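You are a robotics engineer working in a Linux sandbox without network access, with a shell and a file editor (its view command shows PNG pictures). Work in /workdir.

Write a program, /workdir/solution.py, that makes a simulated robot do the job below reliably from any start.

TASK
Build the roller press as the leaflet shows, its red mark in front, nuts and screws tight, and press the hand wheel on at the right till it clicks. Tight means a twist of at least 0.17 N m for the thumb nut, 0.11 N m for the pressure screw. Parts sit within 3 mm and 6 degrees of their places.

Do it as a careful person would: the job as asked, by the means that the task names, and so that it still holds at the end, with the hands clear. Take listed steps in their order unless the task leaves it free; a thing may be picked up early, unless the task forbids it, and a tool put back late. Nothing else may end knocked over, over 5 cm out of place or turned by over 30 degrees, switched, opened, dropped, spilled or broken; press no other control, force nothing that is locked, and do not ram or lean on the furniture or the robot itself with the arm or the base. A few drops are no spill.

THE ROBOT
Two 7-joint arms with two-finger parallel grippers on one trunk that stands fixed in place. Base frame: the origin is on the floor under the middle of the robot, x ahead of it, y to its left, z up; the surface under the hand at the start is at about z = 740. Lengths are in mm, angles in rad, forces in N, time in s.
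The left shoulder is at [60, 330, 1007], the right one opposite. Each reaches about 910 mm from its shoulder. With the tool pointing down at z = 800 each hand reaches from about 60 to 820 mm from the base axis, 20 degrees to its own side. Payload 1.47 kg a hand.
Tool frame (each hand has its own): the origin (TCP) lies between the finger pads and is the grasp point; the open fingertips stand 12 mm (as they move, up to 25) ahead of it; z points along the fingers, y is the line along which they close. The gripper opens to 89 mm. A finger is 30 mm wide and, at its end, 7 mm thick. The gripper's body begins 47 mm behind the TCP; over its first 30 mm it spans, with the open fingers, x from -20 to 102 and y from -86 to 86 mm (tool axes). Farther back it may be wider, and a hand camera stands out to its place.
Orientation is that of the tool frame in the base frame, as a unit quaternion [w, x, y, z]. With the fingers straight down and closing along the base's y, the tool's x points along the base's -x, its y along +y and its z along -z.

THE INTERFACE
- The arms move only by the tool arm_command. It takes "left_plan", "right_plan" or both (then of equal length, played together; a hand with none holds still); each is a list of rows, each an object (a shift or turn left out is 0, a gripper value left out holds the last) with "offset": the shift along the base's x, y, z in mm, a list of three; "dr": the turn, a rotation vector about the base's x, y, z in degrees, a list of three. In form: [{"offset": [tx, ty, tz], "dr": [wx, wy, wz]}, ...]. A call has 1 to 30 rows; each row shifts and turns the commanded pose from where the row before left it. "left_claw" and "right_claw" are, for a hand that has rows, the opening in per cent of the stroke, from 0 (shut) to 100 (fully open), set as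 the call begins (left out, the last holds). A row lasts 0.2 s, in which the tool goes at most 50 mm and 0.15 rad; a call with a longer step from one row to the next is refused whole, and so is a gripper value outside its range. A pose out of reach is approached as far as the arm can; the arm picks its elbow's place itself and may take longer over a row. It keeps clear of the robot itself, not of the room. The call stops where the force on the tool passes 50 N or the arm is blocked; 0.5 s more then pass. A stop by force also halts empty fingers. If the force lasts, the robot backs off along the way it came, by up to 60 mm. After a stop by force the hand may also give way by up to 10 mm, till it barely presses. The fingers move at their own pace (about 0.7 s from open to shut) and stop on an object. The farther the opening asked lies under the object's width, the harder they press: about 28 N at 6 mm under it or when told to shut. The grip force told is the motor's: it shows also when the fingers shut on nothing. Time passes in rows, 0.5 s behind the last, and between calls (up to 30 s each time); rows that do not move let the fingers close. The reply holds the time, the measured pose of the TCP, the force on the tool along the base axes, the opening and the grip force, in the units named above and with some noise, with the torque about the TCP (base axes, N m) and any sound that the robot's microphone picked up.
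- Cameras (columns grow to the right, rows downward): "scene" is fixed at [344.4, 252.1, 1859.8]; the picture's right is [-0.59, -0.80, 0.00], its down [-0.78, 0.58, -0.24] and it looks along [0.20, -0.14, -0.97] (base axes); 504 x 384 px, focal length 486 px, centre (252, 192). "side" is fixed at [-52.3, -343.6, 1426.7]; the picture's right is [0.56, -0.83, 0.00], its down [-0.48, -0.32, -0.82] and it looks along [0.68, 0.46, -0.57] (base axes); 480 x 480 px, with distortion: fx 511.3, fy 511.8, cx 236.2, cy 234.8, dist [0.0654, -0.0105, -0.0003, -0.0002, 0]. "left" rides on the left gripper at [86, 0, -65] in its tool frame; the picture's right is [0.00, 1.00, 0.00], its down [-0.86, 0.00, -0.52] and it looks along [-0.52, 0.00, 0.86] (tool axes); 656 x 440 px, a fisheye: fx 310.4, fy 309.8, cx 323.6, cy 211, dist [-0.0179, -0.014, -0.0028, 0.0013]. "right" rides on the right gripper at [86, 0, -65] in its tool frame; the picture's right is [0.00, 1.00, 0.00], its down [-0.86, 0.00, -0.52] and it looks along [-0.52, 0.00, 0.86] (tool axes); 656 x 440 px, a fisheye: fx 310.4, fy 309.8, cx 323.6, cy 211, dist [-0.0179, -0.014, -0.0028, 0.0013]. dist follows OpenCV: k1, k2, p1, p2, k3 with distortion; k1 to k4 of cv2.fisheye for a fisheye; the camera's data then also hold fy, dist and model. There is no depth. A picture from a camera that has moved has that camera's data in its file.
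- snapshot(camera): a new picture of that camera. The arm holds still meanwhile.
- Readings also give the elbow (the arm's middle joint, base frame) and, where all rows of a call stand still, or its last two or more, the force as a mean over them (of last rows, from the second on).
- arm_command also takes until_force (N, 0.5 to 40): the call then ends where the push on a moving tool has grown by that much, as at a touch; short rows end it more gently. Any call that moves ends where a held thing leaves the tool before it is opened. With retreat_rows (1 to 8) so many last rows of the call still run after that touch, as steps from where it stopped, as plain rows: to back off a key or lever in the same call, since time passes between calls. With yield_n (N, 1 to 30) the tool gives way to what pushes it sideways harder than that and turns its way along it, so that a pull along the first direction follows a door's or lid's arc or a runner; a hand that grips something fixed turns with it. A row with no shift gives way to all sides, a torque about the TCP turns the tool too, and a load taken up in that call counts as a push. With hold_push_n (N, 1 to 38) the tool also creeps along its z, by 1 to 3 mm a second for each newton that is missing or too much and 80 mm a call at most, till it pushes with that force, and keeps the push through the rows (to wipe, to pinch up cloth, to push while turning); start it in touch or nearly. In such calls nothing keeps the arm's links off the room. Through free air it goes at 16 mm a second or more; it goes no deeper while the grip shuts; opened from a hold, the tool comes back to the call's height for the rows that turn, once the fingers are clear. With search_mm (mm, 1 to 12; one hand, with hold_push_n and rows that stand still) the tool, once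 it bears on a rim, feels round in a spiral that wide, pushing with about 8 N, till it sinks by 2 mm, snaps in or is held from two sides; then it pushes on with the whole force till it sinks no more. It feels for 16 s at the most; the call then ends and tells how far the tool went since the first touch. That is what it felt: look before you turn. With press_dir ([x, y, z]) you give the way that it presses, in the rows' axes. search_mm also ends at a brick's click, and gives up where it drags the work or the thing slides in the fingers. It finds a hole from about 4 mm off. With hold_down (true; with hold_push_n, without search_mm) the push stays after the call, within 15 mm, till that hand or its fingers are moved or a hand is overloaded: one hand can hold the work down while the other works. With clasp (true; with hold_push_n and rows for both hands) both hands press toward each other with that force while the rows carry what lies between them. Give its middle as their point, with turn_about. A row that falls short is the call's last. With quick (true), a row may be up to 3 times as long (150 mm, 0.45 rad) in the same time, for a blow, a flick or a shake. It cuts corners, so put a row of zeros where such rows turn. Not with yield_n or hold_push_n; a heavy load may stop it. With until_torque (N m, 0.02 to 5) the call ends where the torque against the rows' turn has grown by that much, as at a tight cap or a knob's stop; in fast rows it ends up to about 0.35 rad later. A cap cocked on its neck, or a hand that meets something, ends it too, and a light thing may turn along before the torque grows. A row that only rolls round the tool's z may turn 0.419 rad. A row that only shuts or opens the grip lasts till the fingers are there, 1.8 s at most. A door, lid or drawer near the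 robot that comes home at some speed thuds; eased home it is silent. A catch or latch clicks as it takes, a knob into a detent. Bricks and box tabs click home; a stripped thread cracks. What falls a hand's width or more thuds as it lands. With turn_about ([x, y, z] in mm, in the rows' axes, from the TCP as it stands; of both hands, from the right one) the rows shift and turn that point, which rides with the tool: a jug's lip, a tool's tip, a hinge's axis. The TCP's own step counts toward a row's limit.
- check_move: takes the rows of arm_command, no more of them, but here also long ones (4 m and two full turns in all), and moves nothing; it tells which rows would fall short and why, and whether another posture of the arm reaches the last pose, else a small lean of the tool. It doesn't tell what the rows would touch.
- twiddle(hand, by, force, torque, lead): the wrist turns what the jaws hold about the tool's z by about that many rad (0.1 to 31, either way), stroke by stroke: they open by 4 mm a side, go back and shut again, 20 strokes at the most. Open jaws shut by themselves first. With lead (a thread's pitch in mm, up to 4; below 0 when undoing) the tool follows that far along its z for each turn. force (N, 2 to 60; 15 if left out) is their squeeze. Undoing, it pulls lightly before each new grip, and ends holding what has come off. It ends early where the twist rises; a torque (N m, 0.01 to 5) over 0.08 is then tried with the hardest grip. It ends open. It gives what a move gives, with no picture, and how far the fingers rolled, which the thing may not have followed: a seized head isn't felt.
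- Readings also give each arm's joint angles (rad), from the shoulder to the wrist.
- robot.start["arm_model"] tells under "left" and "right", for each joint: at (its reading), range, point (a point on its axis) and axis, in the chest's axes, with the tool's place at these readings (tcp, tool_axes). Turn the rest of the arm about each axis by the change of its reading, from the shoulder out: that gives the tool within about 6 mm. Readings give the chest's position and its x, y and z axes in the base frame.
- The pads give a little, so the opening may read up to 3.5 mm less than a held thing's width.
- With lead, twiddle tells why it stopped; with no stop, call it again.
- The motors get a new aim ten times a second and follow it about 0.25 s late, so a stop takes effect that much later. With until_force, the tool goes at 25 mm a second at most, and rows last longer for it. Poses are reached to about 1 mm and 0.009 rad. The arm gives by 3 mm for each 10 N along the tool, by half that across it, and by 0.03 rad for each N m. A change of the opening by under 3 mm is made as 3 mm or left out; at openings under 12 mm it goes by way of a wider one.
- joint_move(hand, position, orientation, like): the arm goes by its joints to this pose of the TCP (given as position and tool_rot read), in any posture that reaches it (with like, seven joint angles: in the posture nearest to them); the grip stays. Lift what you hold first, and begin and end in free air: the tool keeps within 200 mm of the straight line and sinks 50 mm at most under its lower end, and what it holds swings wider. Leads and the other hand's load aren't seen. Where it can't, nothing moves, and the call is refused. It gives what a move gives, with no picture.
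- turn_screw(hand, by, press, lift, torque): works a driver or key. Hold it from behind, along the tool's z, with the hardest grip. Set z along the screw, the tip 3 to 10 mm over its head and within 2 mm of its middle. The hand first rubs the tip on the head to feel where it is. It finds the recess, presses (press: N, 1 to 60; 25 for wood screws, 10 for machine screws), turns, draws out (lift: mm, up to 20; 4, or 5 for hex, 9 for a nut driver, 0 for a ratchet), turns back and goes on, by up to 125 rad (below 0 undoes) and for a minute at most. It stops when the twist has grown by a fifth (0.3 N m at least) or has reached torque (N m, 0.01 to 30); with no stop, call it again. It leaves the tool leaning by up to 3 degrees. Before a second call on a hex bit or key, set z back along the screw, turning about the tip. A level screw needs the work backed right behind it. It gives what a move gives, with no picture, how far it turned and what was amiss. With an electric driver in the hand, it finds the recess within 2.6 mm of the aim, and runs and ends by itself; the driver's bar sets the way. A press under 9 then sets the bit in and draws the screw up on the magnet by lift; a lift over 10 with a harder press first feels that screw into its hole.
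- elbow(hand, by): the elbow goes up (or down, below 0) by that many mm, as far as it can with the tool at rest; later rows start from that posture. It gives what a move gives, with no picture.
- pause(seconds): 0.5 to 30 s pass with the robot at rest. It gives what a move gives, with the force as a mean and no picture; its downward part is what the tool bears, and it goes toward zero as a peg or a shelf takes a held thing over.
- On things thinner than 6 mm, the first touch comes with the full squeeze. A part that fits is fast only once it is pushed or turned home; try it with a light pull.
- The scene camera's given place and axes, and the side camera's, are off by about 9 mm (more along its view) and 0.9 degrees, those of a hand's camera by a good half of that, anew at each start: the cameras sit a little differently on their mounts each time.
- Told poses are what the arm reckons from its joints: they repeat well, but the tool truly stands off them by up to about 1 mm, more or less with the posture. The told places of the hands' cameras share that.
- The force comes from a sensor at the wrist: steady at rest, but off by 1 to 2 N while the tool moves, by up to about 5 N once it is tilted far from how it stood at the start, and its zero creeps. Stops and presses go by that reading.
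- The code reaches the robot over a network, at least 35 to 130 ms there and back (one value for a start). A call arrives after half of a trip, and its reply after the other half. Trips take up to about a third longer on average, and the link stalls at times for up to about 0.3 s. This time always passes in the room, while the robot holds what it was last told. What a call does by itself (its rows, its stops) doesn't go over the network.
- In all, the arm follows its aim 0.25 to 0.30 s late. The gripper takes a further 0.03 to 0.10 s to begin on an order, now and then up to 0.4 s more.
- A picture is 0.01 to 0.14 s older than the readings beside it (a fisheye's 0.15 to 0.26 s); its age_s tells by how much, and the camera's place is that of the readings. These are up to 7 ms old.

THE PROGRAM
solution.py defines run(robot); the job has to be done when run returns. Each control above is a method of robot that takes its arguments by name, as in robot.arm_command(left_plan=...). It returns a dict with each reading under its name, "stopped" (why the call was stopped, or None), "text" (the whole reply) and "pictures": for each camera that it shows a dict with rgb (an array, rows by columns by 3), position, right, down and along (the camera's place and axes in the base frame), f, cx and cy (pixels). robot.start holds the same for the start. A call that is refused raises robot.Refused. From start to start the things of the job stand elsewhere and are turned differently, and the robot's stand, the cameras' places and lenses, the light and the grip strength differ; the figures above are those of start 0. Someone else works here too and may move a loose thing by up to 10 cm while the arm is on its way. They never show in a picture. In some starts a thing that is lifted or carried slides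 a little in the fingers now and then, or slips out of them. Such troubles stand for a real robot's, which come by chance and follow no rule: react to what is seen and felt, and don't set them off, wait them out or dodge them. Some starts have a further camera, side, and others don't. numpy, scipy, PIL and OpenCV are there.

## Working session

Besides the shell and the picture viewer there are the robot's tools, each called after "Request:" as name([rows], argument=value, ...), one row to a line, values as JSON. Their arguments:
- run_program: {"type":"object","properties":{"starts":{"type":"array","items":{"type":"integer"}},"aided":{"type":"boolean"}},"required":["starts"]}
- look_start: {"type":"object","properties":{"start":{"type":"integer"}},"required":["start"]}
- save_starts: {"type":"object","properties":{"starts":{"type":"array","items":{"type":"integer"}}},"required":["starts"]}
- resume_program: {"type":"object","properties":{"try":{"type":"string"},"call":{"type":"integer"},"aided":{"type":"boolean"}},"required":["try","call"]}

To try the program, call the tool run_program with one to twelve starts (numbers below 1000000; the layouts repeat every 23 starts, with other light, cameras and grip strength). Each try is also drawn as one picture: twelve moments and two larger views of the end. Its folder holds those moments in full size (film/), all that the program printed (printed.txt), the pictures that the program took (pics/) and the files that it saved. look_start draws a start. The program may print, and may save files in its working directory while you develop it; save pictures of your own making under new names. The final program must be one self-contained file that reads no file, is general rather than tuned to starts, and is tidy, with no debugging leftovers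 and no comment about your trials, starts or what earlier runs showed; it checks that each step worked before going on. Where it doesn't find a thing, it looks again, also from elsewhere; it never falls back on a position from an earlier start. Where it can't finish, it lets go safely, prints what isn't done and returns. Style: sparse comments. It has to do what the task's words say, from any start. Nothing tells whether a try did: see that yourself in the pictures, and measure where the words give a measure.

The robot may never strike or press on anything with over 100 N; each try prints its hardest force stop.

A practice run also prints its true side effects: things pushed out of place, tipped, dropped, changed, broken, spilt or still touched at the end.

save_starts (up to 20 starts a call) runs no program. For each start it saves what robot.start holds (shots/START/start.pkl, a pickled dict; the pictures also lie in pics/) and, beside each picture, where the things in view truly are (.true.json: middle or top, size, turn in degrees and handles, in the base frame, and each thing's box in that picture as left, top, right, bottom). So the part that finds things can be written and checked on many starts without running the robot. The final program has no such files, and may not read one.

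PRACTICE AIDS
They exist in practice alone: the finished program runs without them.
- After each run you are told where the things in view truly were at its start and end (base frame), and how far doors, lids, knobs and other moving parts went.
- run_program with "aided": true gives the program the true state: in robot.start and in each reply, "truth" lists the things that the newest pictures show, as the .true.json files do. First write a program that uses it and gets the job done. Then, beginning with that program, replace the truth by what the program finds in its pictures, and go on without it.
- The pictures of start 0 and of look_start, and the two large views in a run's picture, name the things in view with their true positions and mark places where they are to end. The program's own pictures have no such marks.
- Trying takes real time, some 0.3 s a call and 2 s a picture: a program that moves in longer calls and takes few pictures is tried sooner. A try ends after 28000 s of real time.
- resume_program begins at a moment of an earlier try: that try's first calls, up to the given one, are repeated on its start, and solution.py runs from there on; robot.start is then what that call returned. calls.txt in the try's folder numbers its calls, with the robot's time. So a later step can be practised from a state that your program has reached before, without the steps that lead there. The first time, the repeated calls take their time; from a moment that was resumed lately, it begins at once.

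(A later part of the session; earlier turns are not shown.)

```bash
cd /workdir/dev && cat p2_parts.py p3_vision.py
```

```text
# ---------------------------------------------------------------- the parts (mm; in the press x is back, y left, z up)

TABLE, BOARD = 740.0, 746.0
HALF = np.array([166, 441])  # the board's half depth and length
SAME, HALF_TURN = np.eye(4), turn(Z, 180)
STUDS = [(29 * a, 63 * b) for b in (1, -1) for a in (1, -1)]
FEET = [(77 * a, 67 * b, 0) for b in (1, -1) for a in (1, -1)]


def mirrored(outlines, half):
    return [Prism(np.array(o) * [side, 1], 1, -half, half) for o in outlines for side in (-1, 1)]


def holes(places, z, radius):
    return [ring_points((x, 0, z), 2, radius, 1) for x in places]


class Kind:
    """A sort of part. colours: rows of middles and spreads of View.tint; rests: the ways it can lie, with their heights
    over the board; twins: the turns that leave it the same, as does any turn about round_axis;
    pinches: the point, closing direction and width of each way to take it, the usual one first."""

    def __init__(self, name, count, shape, colours, rests, twins, pinches, round_axis=None):
        self.name, self.count, self.shape, self.colours = name, count, shape, np.array(colours)
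        self.twins, self.pinches, self.round_axis, self.sure = twins, pinches, round_axis, 0.5
        self.rests = [shift(z=lift - apply(R, shape.corners)[:, 2].min()) @ R for R, lift in rests]

    def period(self, rest):
        """After how many degrees of yaw the resting part looks the same."""
        P = apply(rest, self.shape.corners)
        middle = shift(*apply(rest, self.shape.centre))
        same = [a for a in (22.5, 180) if self.shape.depth(apply(inv(rest) @ middle @ turn(Z, a) @ inv(middle), P)).max() < 0.3]
        return {22.5: 1, 180: 180}[same[0]] if same else 360


class Part:
    def __init__(self, kind, T):
        self.kind, self.shape, self.pose = kind, kind.shape, T
        self.seat, self.quality, self.level = None, 0.0, True

    @property
    def centre(self):
        return apply(self.pose, self.shape.centre)

    @property
    def loose(self):
        return self.seat is None and self.kind not in (BASE, STAND)


def over(z):
    """The half turn about x that swaps the heights 0 and z."""
    return shift(z=z) @ turn(X, 180)


GREY, WHITE = [-0.13, 0.28, -0.05, 0.06, 0.1, 0.5], [-0.13, 0.25, 0.22, 0.055, 0.09, 0.22]
SLATE, BLACK = [-0.13, 0.31, -0.85, 0.06, 0.09, 0.35], [-0.08, 0.28, -1.3, 0.09, 0.16, 0.55]
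GREEN, RED = [-0.4, 0.02, -1, 0.17, 0.14, 0.6], [0.65, 0.17, -0.9, 0.22, 0.18, 0.6]
BRASS, BROWN = [0.1, -0.75, -0.45, 0.16, 0.33, 0.65], [0.27, -0.03, -0.65, 0.1, 0.13, 0.4]
CREAM = [-0.11, 0.19, 0.15, 0.05, 0.07, 0.25]
ON_SIDE = turn(X, 90)

BASE = Kind("base", 1, Shape([box((-95, 95), (-85, 85), (0, 14))] + [Cylinder(2.9, 2, 14, 126, at) for at in STUDS],
                             rectangle((-91, -78.8), (-25, 25), 14), 3),
            [SLATE], [(SAME, 0)], [SAME], [])
CHEEK = Kind("cheek", 2, Shape([box((-84, 84), (-9, 9), (0, 10))] + mirrored([
    [(14, 0), (42, 0), (42, 92), (16, 92), (14, 88)], [(14, 0), (84, 0), (84, 32), (14, 32)],
    [(14, 0), (66.4, 0), (66.4, 38), (64.5, 42), (14, 42)], [(84, 0), (73.6, 0), (73.6, 38), (75.5, 42), (84, 42)]], 9),
    holes((-29, 29), 92, 3.3) + holes((-29, 29), 0, 3.3)),
    [GREEN], [(SAME, 0), (ON_SIDE, 0)], [SAME, HALF_TURN], [((0, 0, 80), X, 84), ((28, 0, 62), X, 28), ((56, 0, 21), Z, 42)])
BEARING = Kind("bearing", 4, Shape([box((-13.6, 13.6), (-13.5, 13.5), (0, 12))] + mirrored([
    [(5.35, 0), (13.6, 0), (13.6, 24), (8.4, 24), (5.35, 20)]], 13.5) + [
    box((13.6 * a, 18 * a), (9.55 * b, 13.5 * b), (0, 24)) for a in (-1, 1) for b in (-1, 1)], step=1.3),
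    [BRASS], [(SAME, 0), (over(24), 0), (ON_SIDE, 0), (turn(Y, 90), 0)], [SAME, HALF_TURN],
    [((0, 0, 12), Y, 27), ((0, 0, 12), X, 36), ((0, 0, 12), Z, 24)])
RUNNER = Kind("runner", 2, Shape([Cylinder(8, 1, -52.5, 52.5), Cylinder(3, 1, -72, 72)]),
              [WHITE], [(SAME, 0)], [SAME, HALF_TURN], [((0, 0, 0), X, 16), ((0, 69, 0), X, 6)], 1)
ROLLER = Kind("bed roller", 1, Shape([Cylinder(16, 1, -47, 47), Cylinder(5, 1, -77, 77)]),
              [GREY], [(SAME, 0)], [SAME, HALF_TURN], [((0, 0, 0), X, 32)], 1)
DRIVE = Kind("drive roller", 1, Shape([Cylinder(16, 1, -47, 47), Cylinder(5, 1, -104, 77), Cylinder(9, 1, -85, -82)]),
             [BLACK], [(SAME, 0)], [SAME], [((0, 0, 0), X, 32)], 1)
BED = Kind("sliding bed", 1, Shape([box((-92, 92), (-52.5, 52.5), (0, 6)), box((-66, 66), (-45, 45), (0, 6.6))] + [
    box((80 * a, 92 * a), (-25, 25), (0, 22)) for a in (-1, 1)], step=3),
    [BROWN, CREAM], [(SAME, 6), (SAME, 0)], [SAME, HALF_TURN], [((86, 0, 15), X, 12)])
BRIDGE = Kind("bridge", 2, Shape([box((-42, 42), (-9, 9), (0, 10))], holes((-29, 0, 29), 10, 3.3) + holes((-29, 0, 29), 0, 3.3)),
              [RED], [(SAME, 6), (SAME, 0), (ON_SIDE, 0)], [SAME, HALF_TURN, over(10), over(10) @ HALF_TURN],
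              [((0, 0, 5), Y, 18), ((0, 0, 5), X, 84), ((0, 0, 5), Z, 10), ((34, 0, 5), Y, 18)])
NUT = Kind("thumb nut", 4, Shape([Cylinder(10.8, 2, 3, 14), Cylinder(7, 2, 0, 3)], holes([0], 14, 3) + holes([0], 0, 3), 1.3),
           [GREY], [(SAME, 0), (ON_SIDE, 0), (over(14), 0)], [SAME], [((0, 0, 8.5), Y, 21.6), ((0, 0, 7), Z, 14)], 2)
SCREW = Kind("pressure screw", 2, Shape([Cylinder(13.6, 2, 40, 53), Cylinder(2.9, 2, 0, 40)], step=1.5),
             [BLACK], [(SAME, 0), (turn(X, 75), 0), (over(53), 0)], [SAME], [((0, 0, 46.5), Y, 27), ((0, 0, 22), Y, 5.8)], 2)
WHEEL = Kind("hand wheel", 1, Shape([Cylinder(38, 1, -7, 7), Cylinder(11, 1, -11, 11)], [
    ring_points((0, side * y, 0), 1, r, 1.5) for side in (-1, 1) for y, r in ((7, 27), (11, 5.1))]),
    [GREEN], [(SAME, 0), (ON_SIDE, 0)], [SAME, HALF_TURN], [((0, 0, 0), X, 76), ((0, 0, 26), Y, 14)], 1)
STAND = Kind("screw stand", 2, Shape([Cylinder(9, 2, 0, 10)], holes([0], 10, 3.2), 1.3), [[0, 0, 0, 1, 1, 1]], [(SAME, 0)], [SAME], [], 2)
KINDS = [BASE, CHEEK, BED, DRIVE, ROLLER, RUNNER, BRIDGE, WHEEL, BEARING, SCREW, NUT]

IN_A_STAND = (BED, BRIDGE, SCREW)


@dataclasses.dataclass(eq=False)
class Step:
    """A part's seat in the press. It meets its guides entry mm before the seat and may slide down the last drop mm
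    by itself; the last fasten mm are screwed or pressed. The tool may lean by up to lean degrees."""
    kind: Kind
    seat: np.ndarray
    entry: float
    drop: float = 0.0
    fasten: float = 0.0
    way: tuple = (0, 0, -1)
    lean: float = 50.0

    @property
    def unfastened(self):
        return moved(self.seat, -self.fasten * np.array(self.way))


SIDES, SHAFT = (63, -63), 79.6
FRAME = [*[Step(CHEEK, shift(0, y, 14), 112) for y in SIDES[::-1]],
         *[Step(BEARING, shift(0, y, 24), 82, drop=22) for y in SIDES],
         *[Step(RUNNER, shift(x, 0, 49), 13) for x in (70, -70)],
         Step(ROLLER, shift(0, 0, 41), 12),
         Step(BED, shift(0, 0, 57), 49),
         Step(DRIVE, shift(0, 0, SHAFT), 31),
         *[Step(BEARING, shift(0, y, 72.6) @ over(24), 33.4, drop=14) for y in SIDES],
         *[Step(BRIDGE, shift(0, y, 106), 20) for y in SIDES]]
NUTS = [Step(NUT, shift(x, y, 116), 10, fasten=6, lean=20) for x, y in STUDS]
SCREWS = [Step(SCREW, shift(0, y, 96.6), 19.4, fasten=6.9) for y in SIDES]
HAND_WHEEL = Step(WHEEL, shift(0, -96, SHAFT), 19, fasten=1.5, way=(0, 1, 0))
STEPS = [*FRAME, *NUTS, *SCREWS, HAND_WHEEL]
# ---------------------------------------------------------------- pictures and model fitting

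MOUNT = pose([86.4, 0, -64.9], np.array([[0, 1, 0], unit([-0.856, 0, -0.517]), unit([-0.517, 0, 0.856])]).T)
LEVEL, LOOSE = (6, 6, 0.1, 0.05, 0.05, 8), (6, 6, 4, 6, 6, 8)
BURNT = 247


class View:
    """One picture of a hand's camera."""

    def __init__(self, picture, arm, gripper):
        self.data, self.rgb, self.arm, self.gripper = picture, picture["rgb"], arm, gripper
        u, _, vt = np.linalg.svd(np.array([picture["right"], picture["down"], picture["along"]]).T)
        self.tool = self.told = pose(picture["position"], u @ vt) @ inv(MOUNT)
        self.smooth = cv2.GaussianBlur(self.rgb.astype(np.float32), (0, 0), 0.7)
        self.colours, self.edges, self.burnt = {}, {}, np.nonzero(self.smooth.max(2) > BURNT)

    @property
    def camera(self):
        return self.tool @ self.arm.mount

    @property
    def eye(self):
        return self.camera[:3, 3]

    def pixels(self, Q):
        p, r = self.data, np.hypot(Q[..., 0], Q[..., 1]) + 1e-9
        t = np.minimum(np.arctan2(r, Q[..., 2]), 1.4)
        return Q[..., :2] * (t * self.stretch(t) / r)[..., None] * [p["f"], p["fy"]] + [p["cx"], p["cy"]]

    def stretch(self, t):
        k, t2 = self.data["dist"], t * t
        return 1 + t2 * (k[0] + t2 * (k[1] + t2 * (k[2] + t2 * k[3])))

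    def project(self, P):
        return self.pixels(apply(inv(self.camera), P))

    def rays(self, uv):
        p = self.data
        q = (uv - [p["cx"], p["cy"]]) / [p["f"], p["fy"]]
        t = r = np.linalg.norm(q, axis=-1, keepdims=True) + 1e-9
        for _ in range(8):
            t = r / self.stretch(t)
        return np.concatenate([q / r * np.sin(t), np.cos(t)], -1) @ self.camera[:3, :3].T

    def inside(self, uv, margin=4):
        h, w = self.rgb.shape[:2]
        u, v = uv[..., 0], uv[..., 1]
        return (np.minimum(np.minimum(u, w - 1 - u), np.minimum(v, h - 1 - v)) > margin) & (
            np.hypot(u - self.data["cx"], v - self.data["cy"]) < 318 - margin)

    def faces(self, part):
        return dist(self.eye, part.centre) < 470 and self.inside(self.project(part.centre), -part.shape.radius)

    def sample(self, uv, image=None):
        image = self.smooth if image is None else image
        grid = np.asarray(uv, np.float32).reshape(-1, 2)
        n = len(grid)
        grid = np.vstack([grid, np.zeros((-n % 1024 + 1024, 2), np.float32)]).reshape(-1, 1024, 2)
        values = cv2.remap(image, grid, None, cv2.INTER_LINEAR, borderMode=cv2.BORDER_REPLICATE)
        return values.reshape(-1, *image.shape[2:])[:n].reshape(*uv.shape[:-1], *image.shape[2:])

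    def clear(self, P, others=()):
        """Which points lie in the picture with neither the fingers nor other parts before them."""
        seen = self.inside(self.project(P))
        for shape, T in [(p.shape, p.pose) for p in others] + [(self.gripper, self.tool)]:
            if seen.any():
                back = inv(T)
                seen[seen] = ~shape.hides(apply(back, self.eye), apply(back, P[seen]))
        return seen

    def outline(self, shape, T, others=()):
        """The visible edge points of a shape: in its own frame, in pixels, and their normals in the picture."""
        local, tangent = shape.outline(apply(inv(T), self.eye))
        seen = self.clear(apply(T, local), others)
        local, tangent = local[seen], tangent[seen]
        uv = self.project(apply(T, local))
        d = self.project(apply(T, local + 0.1 * tangent)) - uv
        length = np.linalg.norm(d, axis=1)
        keep = length > 0.3 * np.median(length) if len(d) else np.zeros(0, bool)
        return local[keep], uv[keep], unit(d[keep])[:, ::-1] * [1, -1]

    def edges_near(self, uv, normal, reach):
        """For each point, how far along its normal the most telling edge lies, and that edge's weight."""
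        s = np.arange(-reach - 1.5, reach + 1.6, 0.5)
        along = normal[:, ::-1] * [1, -1]
        line = uv[:, None] + s[:, None] * normal[:, None]
        left, middle, right = (self.sample(line + k * along[:, None]) for k in (-1, 0, 1))
        profile = (left + middle + right) / 3
        across = np.linalg.norm(profile[:, 2:] - profile[:, :-2], axis=2)
        lengthwise = np.linalg.norm(right - left, axis=2)[:, 1:-1] / 2
        strength = across / (np.linalg.norm(profile[:, 1:-1], axis=2) * 0.02 + 1.6)
        a, b, c = across[:, :-2], across[:, 1:-1], across[:, 2:]
        weight = np.clip(strength[:, 1:-1] - 0.7, 0, None)
        weight = weight / (weight + 1.5) * ((b >= a) & (b > c) & (b > 1.6 * lengthwise[:, 1:-1]))
        offset = s[2:-2] + 0.25 * np.clip((a - c) / np.minimum(a - 2 * b + c, -1e-6), -1, 1)
        best = np.argmax(weight * np.exp(-0.5 * (offset / (0.6 * reach)) ** 2), 1)
        rows = np.arange(len(uv))
        return offset[rows, best], weight[rows, best]

    def tint(self):
        """Logarithms of red and of blue over green, and of green."""
        r, g, b = np.log(self.smooth + 4).transpose(2, 0, 1)
        return np.dstack([r - g, b - g, g])

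    def off(self, colour):
        """How far each pixel's tint is from a colour, with burnt-out channels taken to be as bright as suits it."""
        off, at = self.tint - np.float32(colour), self.burnt
        d, burnt = off[at], self.smooth[at] > BURNT
        d += np.outer(burnt[:, 1] * np.maximum(np.where(burnt[:, 2], -d[:, 2], d[:, 1]), 0), [-1, -1, 1])
        d[:, :2] = np.where(burnt[:, ::2], np.maximum(d[:, :2], 0), d[:, :2])
        off[at] = d
        return off

    def silhouette(self, shape, T):
        mask = np.zeros(self.rgb.shape[:2], np.uint8)
        for hull in np.split((16 * self.project(apply(T, shape.skin))).astype(np.int32), shape.cuts):
            cv2.fillConvexPoly(mask, cv2.convexHull(hull), 1, shift=4)
        return mask

    def fingers(self):
        return self.silhouette(self.gripper, self.tool)

    def covered(self, parts):
        mask = np.zeros_like(self.fingers)
        for part in parts:
            if self.inside(self.project(part.centre), -part.shape.radius):
                mask |= self.silhouette(part.shape, part.pose)
        return cv2.dilate(mask, np.ones((5, 5))) > 0

    def coloured(self, kind):
        """How well each pixel has one of the kind's colours, told against that of the board, and is neither table nor burnt-out wood."""
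        if kind not in self.colours:
            def near(middle, spread):
                off = self.off(middle) / np.float32(spread)
                return np.exp(-np.einsum("ijk,ijk->ij", off, off) ** 2 / 16)
            wood = near(self.arm.wood, [0.06, 0.08, 0.5]) * (self.smooth[..., 0] > BURNT)
            table = near(self.arm.table, [0.03, 0.05, 0.35]) * (self.smooth[..., 2] < BURNT)
            best = np.max([near(self.arm.wood + c[:3], c[3:]) * (1 - wood if c[2] < -0.3 else 1) for c in kind.colours], 0)
            self.colours = {kind: best * (1 - table)}
        return self.colours[kind]

    def strange(self, parts):
        """How far each pixel lacks the colours of the known parts that are seen there."""
        lack = np.ones(self.rgb.shape[:2], np.float32)
        for kind in {p.kind for p in parts}:
            lack *= 1 - self.coloured(kind) * self.covered([p for p in parts if p.kind is kind])
        return lack

    def ridges(self, blur):
        """Edges as vectors at twice their direction's angle."""
        if blur not in self.edges:
            gx, gy = (cv2.Sobel(self.smooth, cv2.CV_32F, *order) / 8 for order in ((1, 0), (0, 1)))
            field = np.dstack([np.sum(gx * gx - gy * gy, 2), np.sum(2 * gx * gy, 2)])
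            floor = (np.linalg.norm(self.smooth, axis=2) * 0.02 + 1.6) ** 2
            field /= (np.linalg.norm(field, axis=2) + 4 * floor)[..., None]
            self.edges = {blur: cv2.GaussianBlur(field, (0, 0), blur) * min(1 + 0.5 * blur, 2.5)}
        return self.edges[blur]

    def best_shift(self, part, reach):
        """How well, by colour and edges, the part's image fits when shifted by up to reach pixels, and that shift."""
        _, uv, normal = self.outline(part.shape, part.pose)
        body = self.silhouette(part.shape, part.pose)
        if len(uv) < 10 or not body.any():
            return 0.0, np.zeros(2)
        x, y, w, h = cv2.boundingRect(body)
        blur = int(np.clip(max(w, h) / 35, 1, 4))
        pad = 3 + blur
        body = np.pad(body[y:y + h, x:x + w], pad)
        band = cv2.dilate(body, np.ones((2 * pad + 1,) * 2, np.uint8)) - body
        kernel = np.zeros((*body.shape, 3), np.float32)
        kernel[..., 0] = 0.6 * body / body.sum() - 0.3 * band / band.sum()
        u, v = np.clip(np.round(uv).astype(int) - [x - pad, y - pad], 0, np.array(body.shape[::-1]) - 1).T
        np.add.at(kernel[..., 1:], (v, u), np.c_[normal[:, 0] ** 2 - normal[:, 1] ** 2, 2 * normal.prod(1)] / len(uv))
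        move = np.float32([[1, 0, pad + reach - x], [0, 1, pad + reach - y]])
        size = (body.shape[1] + 2 * reach, body.shape[0] + 2 * reach)
        window = np.dstack([cv2.warpAffine(a, move, size, flags=cv2.INTER_NEAREST) for a in (self.coloured(part.kind), self.ridges(blur))])
        window, kernel = (cv2.resize(a, None, fx=1 / blur, fy=1 / blur, interpolation=cv2.INTER_AREA) for a in (window, kernel))
        _, score, _, at = cv2.minMaxLoc(cv2.matchTemplate(window, kernel, cv2.TM_CCORR))
        return score * blur ** 2, np.array(at, float) * blur - reach


class Match:
    """The edge points of a part paired with the edges found near them in one view, in the frame T that it moves with."""

    def __init__(self, view, part, others, T):
        self.view, self.part = view, part
        local, _, self.normal = view.outline(part.shape, part.pose, [o for o in others if o is not part])
        self.local = apply(inv(T) @ part.pose, local)

    def seek(self, T, reach):
        uv = self.view.project(apply(T, self.local))
        self.offset, self.weight = self.view.edges_near(uv, self.normal, reach)
        self.target = uv + self.offset[:, None] * self.normal
        return self

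    def rows(self, T, scale):
        """Weighted misses in pixels, and their rates for a step of the frame and for one of the camera."""
        camera = self.view.camera
        P = apply(T, self.local)
        Q = apply(inv(camera), P)
        uv = self.view.pixels(Q)
        miss = np.sum((self.target - uv) * self.normal, 1)
        g = np.stack([np.sum((self.view.pixels(Q + 0.01 * e) - uv) * self.normal, 1) for e in np.eye(3)], 1) * 100
        w = 0.5 * np.sqrt(self.weight) * np.clip(1 - (miss / scale) ** 2, 0, None)
        g = g @ camera[:3, :3].T * w[:, None]
        return miss * w, np.c_[g, np.cross(P - T[:3, 3], g)], -np.c_[g, np.cross(P - camera[:3, 3], g)]

    def agreeing(self):
        return float(np.sum(np.minimum(1, 2.5 * self.weight) * np.exp(-0.5 * (self.offset / 0.9) ** 2)))


def matches_of(views, parts, others, T=None):
    found = [Match(v, p, others, p.pose if T is None else T) for v in views for p in parts if v.faces(p)]
    return [m for m in found if len(m.local) > 5]


def both(R):
    return np.kron(np.eye(2), R[:3, :3])


def prior_rows(T, expected, spread, axes=SAME):
    W = np.diag(1 / np.r_[spread[:3], np.radians(spread[3:])]) @ both(axes).T
    return W @ np.r_[expected[:3, 3] - T[:3, 3], rotvec(expected, T)], W


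def agreement(views, parts, others=()):
    """The share of the parts' visible edges that the pictures show, and how many edge points are visible."""
    found = [m.seek(m.part.pose, 2) for m in matches_of(views, parts, [*parts, *others])]
    count = sum(len(m.local) for m in found)
    return sum(m.agreeing() for m in found) / max(count, 1), count


def fit(views, parts, spread, others=(), reaches=(6, 4, 3, 2, 2), axes=SAME, expected=None):
    """Moves parts as one until their edges lie on those of the pictures, and gives their agreement.
    spread: how far (mm, degrees; about axes) the first part's middle may lie from where it is expected."""
    middle = shift(*parts[0].shape.centre)
    T = parts[0].pose @ middle
    expected, links = T if expected is None else expected @ middle, [inv(T) @ p.pose for p in parts]
    for i, reach in enumerate(reaches):
        if i % 2 == 0:
            found = matches_of(views, parts, [*parts, *others], T)
        for m in found:
            m.seek(T, reach)
        for scale in (2.0, 1.2, 0.9):
            rows = [m.rows(T, scale * reach) for m in found] + [prior_rows(T, expected, spread, axes)]
            r, J = np.concatenate([r[0] for r in rows]), np.vstack([r[1] for r in rows])
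            T = stepped(T, np.linalg.solve(J.T @ J, J.T @ r))
        for p, link in zip(parts, links):
            p.pose = T @ link
    return agreement(views, parts, others)


def adjust(views, parts, reaches):
    """Fits the cameras' mounts and the places of resting parts to all views together. A reach of None pairs whole outlines."""
    arms = list({v.arm: None for v in views})
    blocks = {thing: np.arange(6 * i, 6 * i + 6) for i, thing in enumerate([*parts, *views, *arms])}
    first = {p: p.pose for p in parts}
    for reach in reaches:
        found = [m.seek(m.part.pose, reach or 2) for m in matches_of(views, parts, parts)]
        if not reach:
            for m in found:
                score, by = m.view.best_shift(m.part, 32)
                m.target = m.view.project(apply(m.part.pose, m.local)) + by
                m.weight = np.full(len(m.local), max(score - 0.4, 0))
        for scale in (2.0, 1.2, 0.9) if reach else (60, 40, 20, 12, 8):
            H, g = np.zeros((6 * len(blocks),) * 2), np.zeros(6 * len(blocks))
            terms = [([p], *prior_rows(p.pose, first[p], (20, 20, 0.2, 0.2, 0.2, 10) if p.level else LOOSE)) for p in parts]
            terms += [([v], *prior_rows(v.tool, v.told, (0.4, 0.4, 0.4, 0.06, 0.06, 0.06))) for v in views]
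            terms += [([a], *prior_rows(a.mount, MOUNT, (4, 4, 9, 0.5, 0.5, 0.5), MOUNT)) for a in arms]
            for m in found:
                v = m.view
                r, of_part, of_camera = m.rows(m.part.pose, scale * (reach or 1))
                of_tool = of_camera + np.c_[np.zeros((len(r), 3)), np.cross(v.eye - v.tool[:3, 3], of_camera[:, :3])]
                terms.append(([m.part, v, v.arm], r, np.c_[of_part, of_tool, of_camera @ both(v.tool)]))
            for things, r, J in terms:
                at = np.concatenate([blocks[t] for t in things])
                H[np.ix_(at, at)] += J.T @ J
                g[at] += J.T @ r
            step = np.linalg.solve(H, g)
            for things, name in ((parts, "pose"), (views, "tool"), (arms, "mount")):
                for t in things:
                    setattr(t, name, stepped(getattr(t, name), step[blocks[t]]))
```

```bash
cd /workdir/dev && cat p8_bench.py; cat r11.py; cat st.py; cat r4.py
```

```text
# ---------------------------------------------------------------- keeping track of the table

SURVEY = {"left": [((630, 470), 330, 200, 20), ((630, 150), 330, 165, 22), ((600, 130), 290, 50, 5), ((600, 380), 290, 280, 5),
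                   ((560, 480), 300, 110, 15)],
          "right": [((630, -250), 320, 170, 20), ((630, -40), 320, 200, 22), ((600, -130), 280, 310, 5), ((600, -200), 280, 80, 5)]}
PARKED = {"left": flat(400, 480, 1020, 200) @ DOWN, "right": flat(400, -480, 1020, 160) @ DOWN}


class Bench:
    """The two arms, and what is known of the things before them."""

    def __init__(self, robot):
        self.arms = [Arm(robot, side) for side in ("left", "right")]
        self.parts, self.fixed, self.mirages = [], [], []
        self.base = self.busy = self.board = None

    def others(self, *parts):
        return [p for p in self.parts if p not in parts]

    def loose(self, kind):
        return [p for p in self.parts if p.kind is kind and p.seat is None]

    def missing(self, kind):
        return kind.count - sum(p.kind is kind for p in self.parts)

    def press(self):
        return [self.base] + [p for p in self.parts if p.seat is not None]

    def room(self, arm, T, opening=None):
        obstacles = self.others(arm.held) + self.fixed
        gap = clearance(hand_shape(round(arm.width), opening and round(opening)), T, obstacles)
        return min(gap, clearance(arm.held.shape, T @ arm.hold, obstacles)) if arm.held else gap

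    def travel(self, arm, T, opening=None, alone=True):
        """Brings the tool to T: up, across as low as is safe, and down. The other arm makes way, unless it is to stay."""
        if alone and self.busy not in (None, arm):
            self.travel(self.busy, PARKED[self.busy.side], alone=False)
        if arm.wound and not arm.held and T is not PARKED[arm.side]:
            self.travel(arm, PARKED[arm.side], alone=False)
            with contextlib.suppress(Trouble):
                arm.swing_to(PARKED[arm.side])
        self.busy = arm
        step, yawing, kinematics = 30 if arm.held else 45, arm.yawing_to(T), arm.kinematics

        def raised(P, z):
            P = moved(P, Z * max(z - P[2, 3], 0))
            for _ in range(25):
                q = kinematics.solve(P)
                if q is not None and q[3] > 0.66:
                    break
                P = moved(P, 6 * unit((kinematics.shoulder - P[:3, 3]) * [1, 1, 0]))
            return P

        for z in np.arange(min(arm.aim[2, 3], T[2, 3], 1090), 1100, 15):
            A, B = raised(arm.aim, z), raised(T, z)
            across = between(A, B, step, yawing)
            if all(self.room(arm, P, opening) > 18 for P in [A, *across]):
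                break
        if opening is not None and abs(opening - arm.width) > 2 and self.room(arm, arm.aim, opening) < 18:
            arm.move(A)
        if not arm.follow(between(arm.aim, A, 30) + [A] + across + [B] + between(B, T, 25), 1, opening):
            if arm.stopped:
                raise Trouble(f"the {arm.side} arm was stopped on its way: {arm.stopped}")
            arm.swing_to(B)
            if not arm.move(T, rest=1):
                raise Trouble(f"the {arm.side} arm did not get where it was sent")

    def park(self):
        for arm in sorted(self.arms, key=lambda a: a is not self.busy):
            self.travel(arm, PARKED[arm.side], alone=False)
        self.busy = None

    def overview(self, aside=0):
        views = []
        for arm in self.arms:
            for (x, y), distance, yaw, lean in SURVEY[arm.side]:
                self.travel(arm, arm.viewing(np.array([x - aside, y, BOARD]), distance, yaw + aside / 2, lean), 89)
                views.append(arm.look())
        return views

    def look_around(self, point, distance=250):
        """Views of a place from up to three sides."""
        def poses(arm):
            found = {}
            for yaw, more, lean in itertools.product(range(0, 360, 20), (0, 40, 80), (10, 25)):
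                T = arm.viewing(np.asarray(point), distance + more, yaw, lean)
                if yaw not in found and arm.kinematics.room(arm.kinematics.solve(T)) > 0.2 and self.room(arm, T, 89) > 22:
                    found[yaw] = T
            return found

        arm, found = max(((arm, poses(arm)) for arm in self.arms), key=lambda o: len(o[1]) + 2 * (o[0] is self.busy))
        yaws = max(itertools.combinations(found, min(3, len(found))),
                   key=lambda c: min([abs(wrap(a - b)) for a, b in itertools.combinations(c, 2)], default=0))
        views = []
        for T in sorted((found[yaw] for yaw in yaws), key=lambda T: arm.kinematics.solve(T)[6]):
            self.travel(arm, T, 89)
            views.append(arm.look())
        return views

    def survey(self):
        """Looks over the table, learns how the cameras sit, and finds the parts."""
        for arm in self.arms[::-1]:
            arm.swing_to(PARKED[arm.side])
        self.parts, self.fixed, views, large = [], [], self.overview(), []
        area = within(find_board(views), HALF, -4)
        for kind in (BASE, CHEEK, DRIVE, ROLLER, RUNNER):
            large += hunt(kind, kind.count, views, large, area, alone=True)
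        adjust(views, large, (None, 5, 3, 3, 2))
        self.board = find_board(views)
        for margin, kind in itertools.product((-4, 40), KINDS):
            self.parts += hunt(kind, self.missing(kind), views, self.parts, within(self.board, HALF, margin))
        adjust(views, self.parts, (4, 3, 2, 2))
        for part in self.parts:
            part.pose, part.level = levelled(part), True
            settle(part, views, self.parts)
        if self.missing(BASE):
            raise Trouble("the base was not found")
        self.base = self.loose(BASE)[0]
        face_mark(self.base, views)
        self.fixed = surroundings(self.board, views, self.parts) + find_stands(self.loose(SCREW), views, self.parts)
        self.ground()

    def find_press(self, views, without=None):
        """Fits the press to the views, from beside its place too if it seems to have been nudged."""
        press, before, found = [p for p in self.press() if p is not without], self.base.pose, []
        for x, y in [(0, 0), (0, 8), (0, -8), (8, 0), (-8, 0), (0, 16), (0, -16)]:
            self.move_press(before @ shift(x, y))
            share, count = fit(views, press, (3, 3, 0.4, 0.1, 0.1, 2), self.parts, expected=levelled(self.base))
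            found.append((share - 0.12 * bool(found), share, count, self.base.pose))
            if share > 0.45 or count < 300:
                break
        _, share, count, T = max(found, key=lambda f: f[0])
        self.move_press(T)
        return share, count

    def move_press(self, T):
        self.base.pose = T
        for part in self.press()[1:]:
            part.pose = T @ part.seat

    def update(self, views, sure):
        """Forgets the loose parts that the views show to be gone, and seeks all that are missing."""
        area, before = within(self.board @ shift(x=-45), HALF, (65, 160)), self.base.pose
        share, count = self.find_press(views)
        if count < 400 or share < 0.4:
            self.move_press(before)
        if count >= 400 and share < 0.4:
            for base in hunt(BASE, 1, views, self.others(*self.press()), area):
                face_mark(base, views)
                self.move_press(base.pose)
                if self.find_press(views)[0] < share + 0.1:
                    self.move_press(before)
        for part in self.others(*self.press()):
            trial = Part(part.kind, part.pose)
            share, count = fit(views, [trial], LEVEL, self.others(part), (4, 3, 2, 2))
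            if count > 3 * part.shape.radius:
                if share * min(1, 0.2 + 1.3 * colour_share(views, trial, self.others(part))) < 0.3:
                    self.parts.remove(part)
                elif share > 0.55:
                    part.pose = trial.pose
        on_board, on_press = within(self.board, HALF), within(self.base.pose, (95, 85), 10)
        levels = [(BOARD, on_board), (TABLE, area & ~on_board), (BOARD + 14, on_press), (BOARD + 63.6, on_press)]
        for kind in KINDS[1:]:
            found = [p for level, cells in levels for p in hunt(kind, self.missing(kind), views, self.parts, cells, level=level)]
            for part in sorted(found, key=lambda p: -p.quality):
                refuted = any(p.kind is kind and dist(p.centre, part.centre) < 15 and p.quality > part.quality - 0.1 for p in self.mirages)
                if self.missing(kind) and part.quality > sure and not refuted and not any(overlap(part, p) for p in self.parts):
                    self.parts.append(part)
        self.ground()

    def ground(self):
        """Raises the loose parts that seem to be sunk into board or table."""
        for part in self.others(*self.press()):
            part.pose = moved(part.pose, -Z * min(clearance(part.shape, part.pose, self.fixed[:2]), 0))

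    def search(self, kind):
        """Looks over the whole table for a part that is missing."""
        for aside in (0, 50, -30):
            self.update(self.overview(aside), 0.4)
            if self.loose(kind):
                return
        raise Trouble(f"no {kind.name} was found")
from mk import *
run='044_start1025';b=state(run,953);S=shots(run);ims=[];P=np.array([593,-208,757.])
for n in sorted(S):
    if not 545<n<900: continue
    v=views_of(b,run,[n],S)[0]
    if v.clear(P[None],b.press()).all() and dist(v.eye,P)<420:
        c=v.project(P);im=cv2.resize(cv2.getRectSubPix(v.rgb,(50,50),(float(c[0]),float(c[1]))),None,fx=4,fy=4,interpolation=cv2.INTER_CUBIC)
        m=cv2.resize(cv2.getRectSubPix(v.coloured(NUT).astype('f4'),(50,50),(float(c[0]),float(c[1]))),(60,60));im[-60:,-60:]=(m*255)[...,None]
        cv2.putText(im,'%d %d'%(n,dist(v.eye,P)),(4,18),0,.55,(0,255,255),2);ims.append(im)
print(len(ims));sheet(ims[:14]+ims[-10:],6)
from n1 import *
import io
ALL=[*FRAME,*NUTS,*SCREWS,HAND_WHEEL];_K={k.name:k for k in KINDS+[STAND]}
def state(run,n):
    class U(pickle.Unpickler):
        def persistent_load(s,p): return ALL[p[1]] if p[0]=='t' else _K[p[1]] if p[0]=='k' else None if p[0]=='r' else _K[p[1]].shape if p[0]=='s' else globals()[p[1]]
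    b=U(open(f'/workdir/runs/{run}/state_{n}.pkl','rb')).load();b.mirages=[];return b
def views_of(b,run,ns,S=None):
    S=S or shots(run);out=[]
    for n in ns:
        if n in S:
            pic=S[n]['pic'];out.append(View(pic,b.arms[S[n]['side']=='right'],hand_shape(round(S[n]['w']),grown=1.5)))
    return out
def pic_view(b,run,name,w=89):
    d=json.load(open(f'/workdir/runs/{run}/pics/{name}.json'));d['rgb']=np.array(Image.open(f'/workdir/runs/{run}/pics/{name}.png').convert('RGB'))
    return View(d,b.arms['right' in name],hand_shape(w,grown=1.5))
def survey_of(run,like=('039_start8',0)):
    J=state(*like);names=[os.path.basename(f)[:-4] for f in sorted(glob.glob(f'/workdir/runs/{run}/pics/*.png'))][4:13]
    Arm.swing_to=lambda *a:None
    J.overview=lambda:[pic_view(J,run,n) for n in names]
    J.survey();del J.overview;return J
from st import *
def crops(run,names,at,J=None,z=5,w=60):
    ims=[]
    for n in names:
        v=pic_view(J,run,n);c=v.project(np.array(at,float))
        im=cv2.resize(cv2.getRectSubPix(v.rgb,(w,w),(float(c[0]),float(c[1]))),None,fx=z,fy=z,interpolation=cv2.INTER_CUBIC)
        cv2.putText(im,run[-4:]+' '+n,(4,22),0,.6,(0,255,255),2);ims.append(im)
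    return ims
if __name__=='__main__':
  J=survey_of('043_start1025')
  ims=crops('043_start1025',['485_right','495_right','497_right','499_right','504_left','511_right','513_right','515_right'],(555,-105,753),J)
  sheet(ims,4)
  pickle.dump([a.mount for a in J.arms],open('m1025.pkl','wb'))
  sheet([cv2.resize(pic_view(J,'043_start1031',n).rgb,None,fx=.65,fy=.65,interpolation=cv2.INTER_AREA) for n in ['542_left','550_right','552_right','554_right','560_left','570_right','572_right','574_right','577_left']],3,'b')
```

```bash
cd /workdir/dev && cat p9_job.py | head -300
```

```text
# ---------------------------------------------------------------- the work

RELAY, STRANDED = 8, 70  # the costs of one more putting down, and of knowing no way on


def backed(T, by):
    return T @ shift(z=-by)


class Job(Bench):
    """Handles the parts. Each step raises Trouble where a check fails, and is then begun anew."""

    def __init__(self, robot):
        super().__init__(robot)
        self.placed, self.vacated, self.shunned, self.doubts = {}, [], [], []

    def persist(self, action, *arguments):
        trouble = None
        for _ in range(8):
            try:
                if trouble and self.base:
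                    self.recover(trouble)
                return action(*arguments)
            except Trouble as new:
                print(f"Looking again, as {new}.")
                if new.lost in self.parts:
                    self.parts.remove(new.lost)
                trouble = new
        raise trouble

    def recover(self, trouble):
        """Frees the hands and takes a new look at the place of the trouble."""
        where = trouble.lost.centre if trouble.lost else (self.busy or self.arms[0]).pose[:3, 3]
        self.free_hands()
        self.update(self.look_around([*where[:2], BOARD + 20]), 0.5)

    def free_hands(self):
        for arm in sorted(self.arms, key=lambda a: a is not self.busy):
            arm.aim = arm.pose
            arm.follow([], 4)
            arm.ease()
            if arm.held:
                self.put_down(arm, arm.taken_from)
            elif self.room(arm, arm.pose) < 10:
                arm.move(backed(arm.aim, 25), 10)

    def withdraw(self):
        """Lets go of what is held, where it came from or else on what lies under it, and brings both hands clear."""
        for arm in self.arms:
            with contextlib.suppress(Trouble):
                self.free_hands()
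            with contextlib.suppress(Trouble):
                if arm.held:
                    arm.advance(-Z, arm.held.centre[2] - TABLE, 8, 4)
                    self.release(arm)
        with contextlib.suppress(Trouble):
            self.park()

    # ------------------------------------------------------------ taking and putting down

    def take(self, plan):
        part, arm = plan.part, plan.arm
        self.shunned.append(part.pose @ plan.take)
        self.travel(arm, moved(backed(part.pose @ plan.take, 25), 15 * Z), plan.opening)
        view, spread = arm.look(), (4, 4, 0.3, 0.1, 0.1, 5)
        share = follow_up(view, [part], spread, self.parts, 24)
        if part.kind is NUT and 16 < angle(view.eye - part.centre, part.pose[:3, 2]) < 164:
            other = Part(NUT, part.pose @ over(14))
            if follow_up(view, [other], spread, self.others(part), 24) > max(share + 0.04, 0.45):
                part.pose = levelled(other) if abs((levelled(other) - other.pose)[2, 3]) < 2 else other.pose
                raise Trouble("a thumb nut lies the other way round")
        if share < 0.4:
            if share < 0.3 and part.quality < 0.6:
                self.mirages.append(part)
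            raise Trouble(f"the {part.kind.name} is not where it was", part)
        T = part.pose @ plan.take
        arm.move(backed(T, 25))
        if arm.advance(T[:3, 2], (T - arm.pose)[:3, 3] @ T[:3, 2], 5, 8) > 2.5:
            raise Trouble(f"the fingers met something at the {part.kind.name}", part)
        arm.grip(max(plan.width - 8, 0))
        if not -4 < arm.width - plan.width < 2:
            arm.grip(plan.opening)
            raise Trouble(f"the fingers did not close on the {part.kind.name}", part)
        self.shunned.pop()
        if part.kind in (CHEEK, BEARING, NUT) and abs(apply(part.pose, part.shape.corners)[:, 2].min() - BOARD) < 2 and part.level:
            self.vacated = [s for s in self.vacated if dist(s, part.centre[:2]) > 25] + [part.centre[:2]]
        off = (inv(T) @ arm.pose)[:3, 3] * [1, 0, 1]
        arm.held, arm.hold, arm.held_width, arm.taken_from = part, inv(plan.take @ shift(*off)), arm.width, part.pose
        if not arm.shift(25 * Z, 8) and arm.stopped:
            raise Trouble(f"the {part.kind.name} was not lifted: {arm.stopped}")

    def find_held(self, arm, view):
        """Sees how the part sits in the fingers, where it may have slid or swung."""
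        part, others, first = arm.held, self.others(arm.held), arm.held.pose
        best, seen = fit([view], [part], (0.4, 0.15, 0.2, 0.5, 0.7, 0.5), others, (5, 3, 2, 2), axes=arm.pose)
        if best < 0.7:
            best += 0.1
            pads = arm.pose @ shift(z=finger_reach(arm.width) - 10)
            for down, degrees in itertools.product((0, 3, 6, 10), (0, -6, 6, -14, 14, -25, 25)):
                trial = Part(part.kind, moved(pads @ turn(Y, degrees) @ inv(pads) @ first, -down * Z))
                share, count = fit([view], [trial], (1.5, 0.15, 1.5, 0.5, 4, 0.5), others, (6, 4, 3, 2), axes=arm.pose)
                score = share * min(1, 1.2 * count / max(seen, 1)) - 0.003 * down - 0.001 * abs(degrees)
                if score > best:
                    best, part.pose = score, trial.pose
        arm.hold = inv(arm.pose) @ part.pose

    def put_down(self, arm, T):
        part = arm.held
        self.travel(arm, moved(T @ inv(arm.hold), 30 * Z))
        self.find_held(arm, arm.look())
        arm.place(moved(nearest_likeness(part.kind, T, part.pose) @ inv(arm.hold), 16 * Z))
        arm.advance(-Z, 22, 2.5, 4)
        self.release(arm)
        part.pose = pose([*part.pose[:2, 3], T[2, 3]], part.pose)

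    def release(self, arm):
        arm.ease()
        arm.held = None
        arm.grip(arm.held_width + 7)
        arm.move(backed(arm.aim, 28), 10, rest=1)

    def goal_of(self, step):
        return Goal(self.base.pose @ step.unfastened, step.entry - step.fasten, step.drop, self.base.pose[:3, :3] @ step.way, step.lean)

    def spots(self, part, near):
        """Flat spots of the board that parts have left free, roomy and near ones first."""
        def room(spot):
            inland = np.min(HALF - abs(apply(inv(self.board), [*spot, 0])[:2]))
            return min(clearance(STAND.shape, shift(*spot, BOARD + 35), self.others(part), 120), 1.3 * inland)

        return sorted((s for s in self.vacated if room(s) > 20), key=lambda s: dist(s, near) - 4 * room(s))

    def resting_places(self, part, spot, shy_of=()):
        kind, others = part.kind, self.others(part)
        places = [Part(kind, lying(kind, rest, spot, yaw))
                  for rest in kind.rests[kind in IN_A_STAND:] for yaw in np.arange(0, kind.period(rest), 45)]
        return [p for p in places if clearance(kind.shape, p.pose, others) > 10 and clearance(kind.shape, p.pose, shy_of) > 29]

    def relay_to(self, planner, places, goal, least):
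        """The best plan to lay a part in one of the places, and its cost with all that follows, if that is less than least.
        There it may have to be tipped further before it can be taken to its goal; with no way on, it is just moved."""
        def best_of(planner, places, least, stranded):
            best = None
            for there in places:
                due = RELAY * (tipping(there, goal) > 62 + goal.lean)
                plan = least - due > 3 and planner.to(Goal(there.pose, drop=14), min(16, least - due))
                cost = plan.cost + min(onward(there), stranded(there)) if plan else np.inf
                best, least = (plan, cost) if cost < least else (best, least)
            return best, least

        @functools.cache
        def onward(there):
            then = Planner(there, self.arms, planner.others)
            plan = then.to(goal, 10)
            better = [p for p in places if tipping(p, goal) < tipping(there, goal) - 30]
            return plan.cost if plan else RELAY + best_of(then, better, np.inf, lambda p: np.inf)[1]

        places = sorted(places, key=lambda p: tipping(p, goal))
        return best_of(planner, places, least, lambda p: STRANDED if dist(p.centre, planner.part.centre) > 30 else np.inf)

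    def plan_relay(self, parts, goal, shy_of=()):
        """How to put one of the parts down anew, in a plain grasp if possible."""
        best, least = None, np.inf
        for anyhow, part in itertools.product((False, True), parts):
            if anyhow and least < STRANDED:
                break
            planner = Planner(part, self.arms, self.parts + self.fixed, self.shunned, anyhow)
            for i, spot in enumerate(self.spots(part, (part.centre + goal.pose[:3, 3])[:2] / 2)[:7] if planner.can_take() else ()):
                if i < 2 or least >= STRANDED:
                    plan, cost = self.relay_to(planner, self.resting_places(part, spot, shy_of), goal, least - 1.5)
                    best, least = (plan, cost) if plan else (best, least)
        return best

    def relay(self, parts, goal):
        """Puts one of the parts down anew, or else moves a loose part that is in their way."""
        plan = self.plan_relay(parts, goal)
        gaps = {p: clearance(p.shape, p.pose, parts, 60) for p in self.others(*parts) if p.loose}
        for other in sorted(gaps, key=gaps.get):
            if not plan and gaps[other] < 60:
                step = [s for s in STEPS if s.kind is other.kind][-1]
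                plan = self.plan_relay([other], self.goal_of(step), parts)
        if not plan:
            raise Trouble(f"no way was found to take the {parts[0].kind.name}")
        self.take(plan)
        self.put_down(plan.arm, plan.leave @ inv(plan.take))
        self.update(self.look_around(plan.part.centre), 0.5)

    # ------------------------------------------------------------ fitting parts in

    def sight(self, arm, seat):
        """Looks at the held part and at the press, and gives the tool's pose with the part in its seat."""
        view = arm.look()
        self.find_held(arm, view)
        before = self.base.pose
        share, count = self.find_press([view])
        if share < 0.35 and count > 300:
            self.move_press(before)
            raise Trouble("the press is not where it was")
        return nearest_likeness(arm.held.kind, self.base.pose @ seat, arm.held.pose) @ inv(arm.hold)

    def line_up(self, arm, seat, back):
        for _ in range(3):
            T = moved(self.sight(arm, seat), back)
            close = np.linalg.norm(np.cross((T - arm.pose)[:3, 3], unit(back))) < 2.5 and np.linalg.norm(rotvec(T, arm.pose)) < 0.03
            arm.place(T)
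            if close:
                return

    def short_of(self, part, seat, way):
        return float((apply(self.base.pose @ seat, part.shape.centre) - part.centre) @ way)

    def enter(self, arm, seat, goal, depth):
        """Gets the held part so deep into its guides: lined up by sight, then by what it feels and by trying beside that."""
        way, across = goal.way, self.base.pose[:3, 1]
        for radius in (0.9, 1.4, 2.0):
            self.line_up(arm, seat, -way * (goal.entry + 3))
            arm.follow([], 2)
            over, free, idle, end = arm.pose, arm.force, arm.moment, arm.pose[:3, 3] @ way + 3 + depth
            beside = [apply(turn(way, a), radius * unit(np.cross(way, self.base.pose[:3, 0]))) for a in (0, 180, 90, 270, 45, 225, 135, 315)]
            for _ in range(12):
                if arm.advance(way, end - arm.pose[:3, 3] @ way, 1, 4) < 0.6 and (free - arm.force) @ way < 3:
                    return
                arm.shift(1.5 * way, rest=2)
                push = arm.force - free
                if -push @ way < 2:
                    continue
                aside, lever = push - way * (push @ way), 1000 * np.cross(push, arm.moment - idle) @ across / (push @ push)
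                arm.shift(-2.5 * way)
                if arm.held.kind in (RUNNER, BED) and abs(lever) > 25:
                    arm.place(moved(arm.pose, -1.3 * np.sign(lever) * across))
                elif np.linalg.norm(aside) > 1.5:
                    arm.shift(aside / 7 + 0.4 * unit(aside))
                elif beside:
                    arm.place(moved(over, beside.pop(0) + way * ((arm.pose - over)[:3, 3] @ way)))
            arm.move(over, 5)
        raise Trouble(f"the {arm.held.kind.name} did not go in")

    def thread_on(self, arm, seat):
        """Sets the held nut on its stud: lined up by sight, then by feeling round in a spiral."""
        for _ in range(4):
            self.line_up(arm, seat, 7 * Z)
            over = arm.pose
            arm.advance(-Z, 8, 1, 3)
            arm.follow([], 2, hold_push_n=8, press_dir=[0, 0, -1], search_mm=3)
            arm.aim = arm.pose
            arm.follow([], 2)
            self.find_held(arm, arm.look())
            if -2.5 < self.short_of(arm.held, seat, -Z) < 1.4 and dist(arm.pose[:2, 3], over[:2, 3]) < 4:
                return self.release(arm)
            arm.shift((over - arm.pose)[2, 3] * Z, 4, rest=1)
        raise Trouble("the thumb nut did not go on")

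    def insert(self, plan, seat, goal):
        arm, part, way = plan.arm, plan.arm.held, goal.way
        T = moved(plan.leave, -way * (goal.entry + 12))
        self.travel(arm, moved(T, Z * max(BOARD + 138 - apply(T @ arm.hold, part.shape.corners)[:, 2].min(), 0)))
        T = self.sight(arm, seat)
        hand = hand_shape(round(arm.width))
        if clearance(hand, moved(T, -way * plan.drop), self.others(part)) < -1 or reach_cost(arm, T, -way * goal.entry) == np.inf:
            raise Trouble(f"the {part.kind.name} has slid too far in the fingers")
        arm.move(moved(T, -way * (goal.entry + 12)), 20, rest=1)
        if part.kind is NUT:
            return self.thread_on(arm, seat)
        for _ in range(3):
            self.enter(arm, seat, goal, np.clip(goal.entry - 4, 2.5, 7))
            if self.short_of(part, seat, way) > max(plan.drop, 3) + 1:
                arm.advance(way, self.short_of(part, seat, way) - max(plan.drop, 3), 5, 8, yield_n=3)
            if not plan.drop:
                arm.advance(way, 6, 1.5, 5)
            arm.aim = arm.pose
            short = self.short_of(part, seat, way)
            if short < plan.drop + 2.2:
                return self.release(arm)
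            arm.shift(-way * (goal.entry + 6 - short), 8, rest=1)
        raise Trouble(f"the {part.kind.name} did not go home")

    def inspect(self, part, views):
        """How a part in the press is seen to stand, and how well."""
        found = []
        for along, lift in [(0, z) for z in (0, 5, 10, 15, 20)] + [(-3, 0), (3, 0)] * (part.kind is BED):
            trial = Part(part.kind, moved(part.pose @ shift(along), lift * Z))
            share, _ = fit(views, [trial], (1, 1, 1, 1.5, 1.5, 1.5), self.others(part), (5, 3, 2, 2))
            found.append((share - 0.1 * (lift > 0), trial))
        return max(found, key=lambda f: f[0])

    def confirm(self, arm, part):
        """Makes sure by sight that a part has come to rest in its seat."""
        for look in (lambda: [arm.look()], lambda: self.look_around(part.centre, 190)):
            views = look()
            self.find_press(views, without=part)
            share, seen = self.inspect(part, views)
            off = (seen.centre - part.centre) @ self.base.pose[:3, :3] * [0.4 if part.kind is BED else 1, 1, 1]
            if share > 0.3 and np.linalg.norm(off) < 2.5:
                return
        part.seat, part.pose, part.level = None, seen.pose, False
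        raise Trouble(f"the {part.kind.name} is not in its seat", part if share < 0.3 else None)

    def fit_in(self, step):
```

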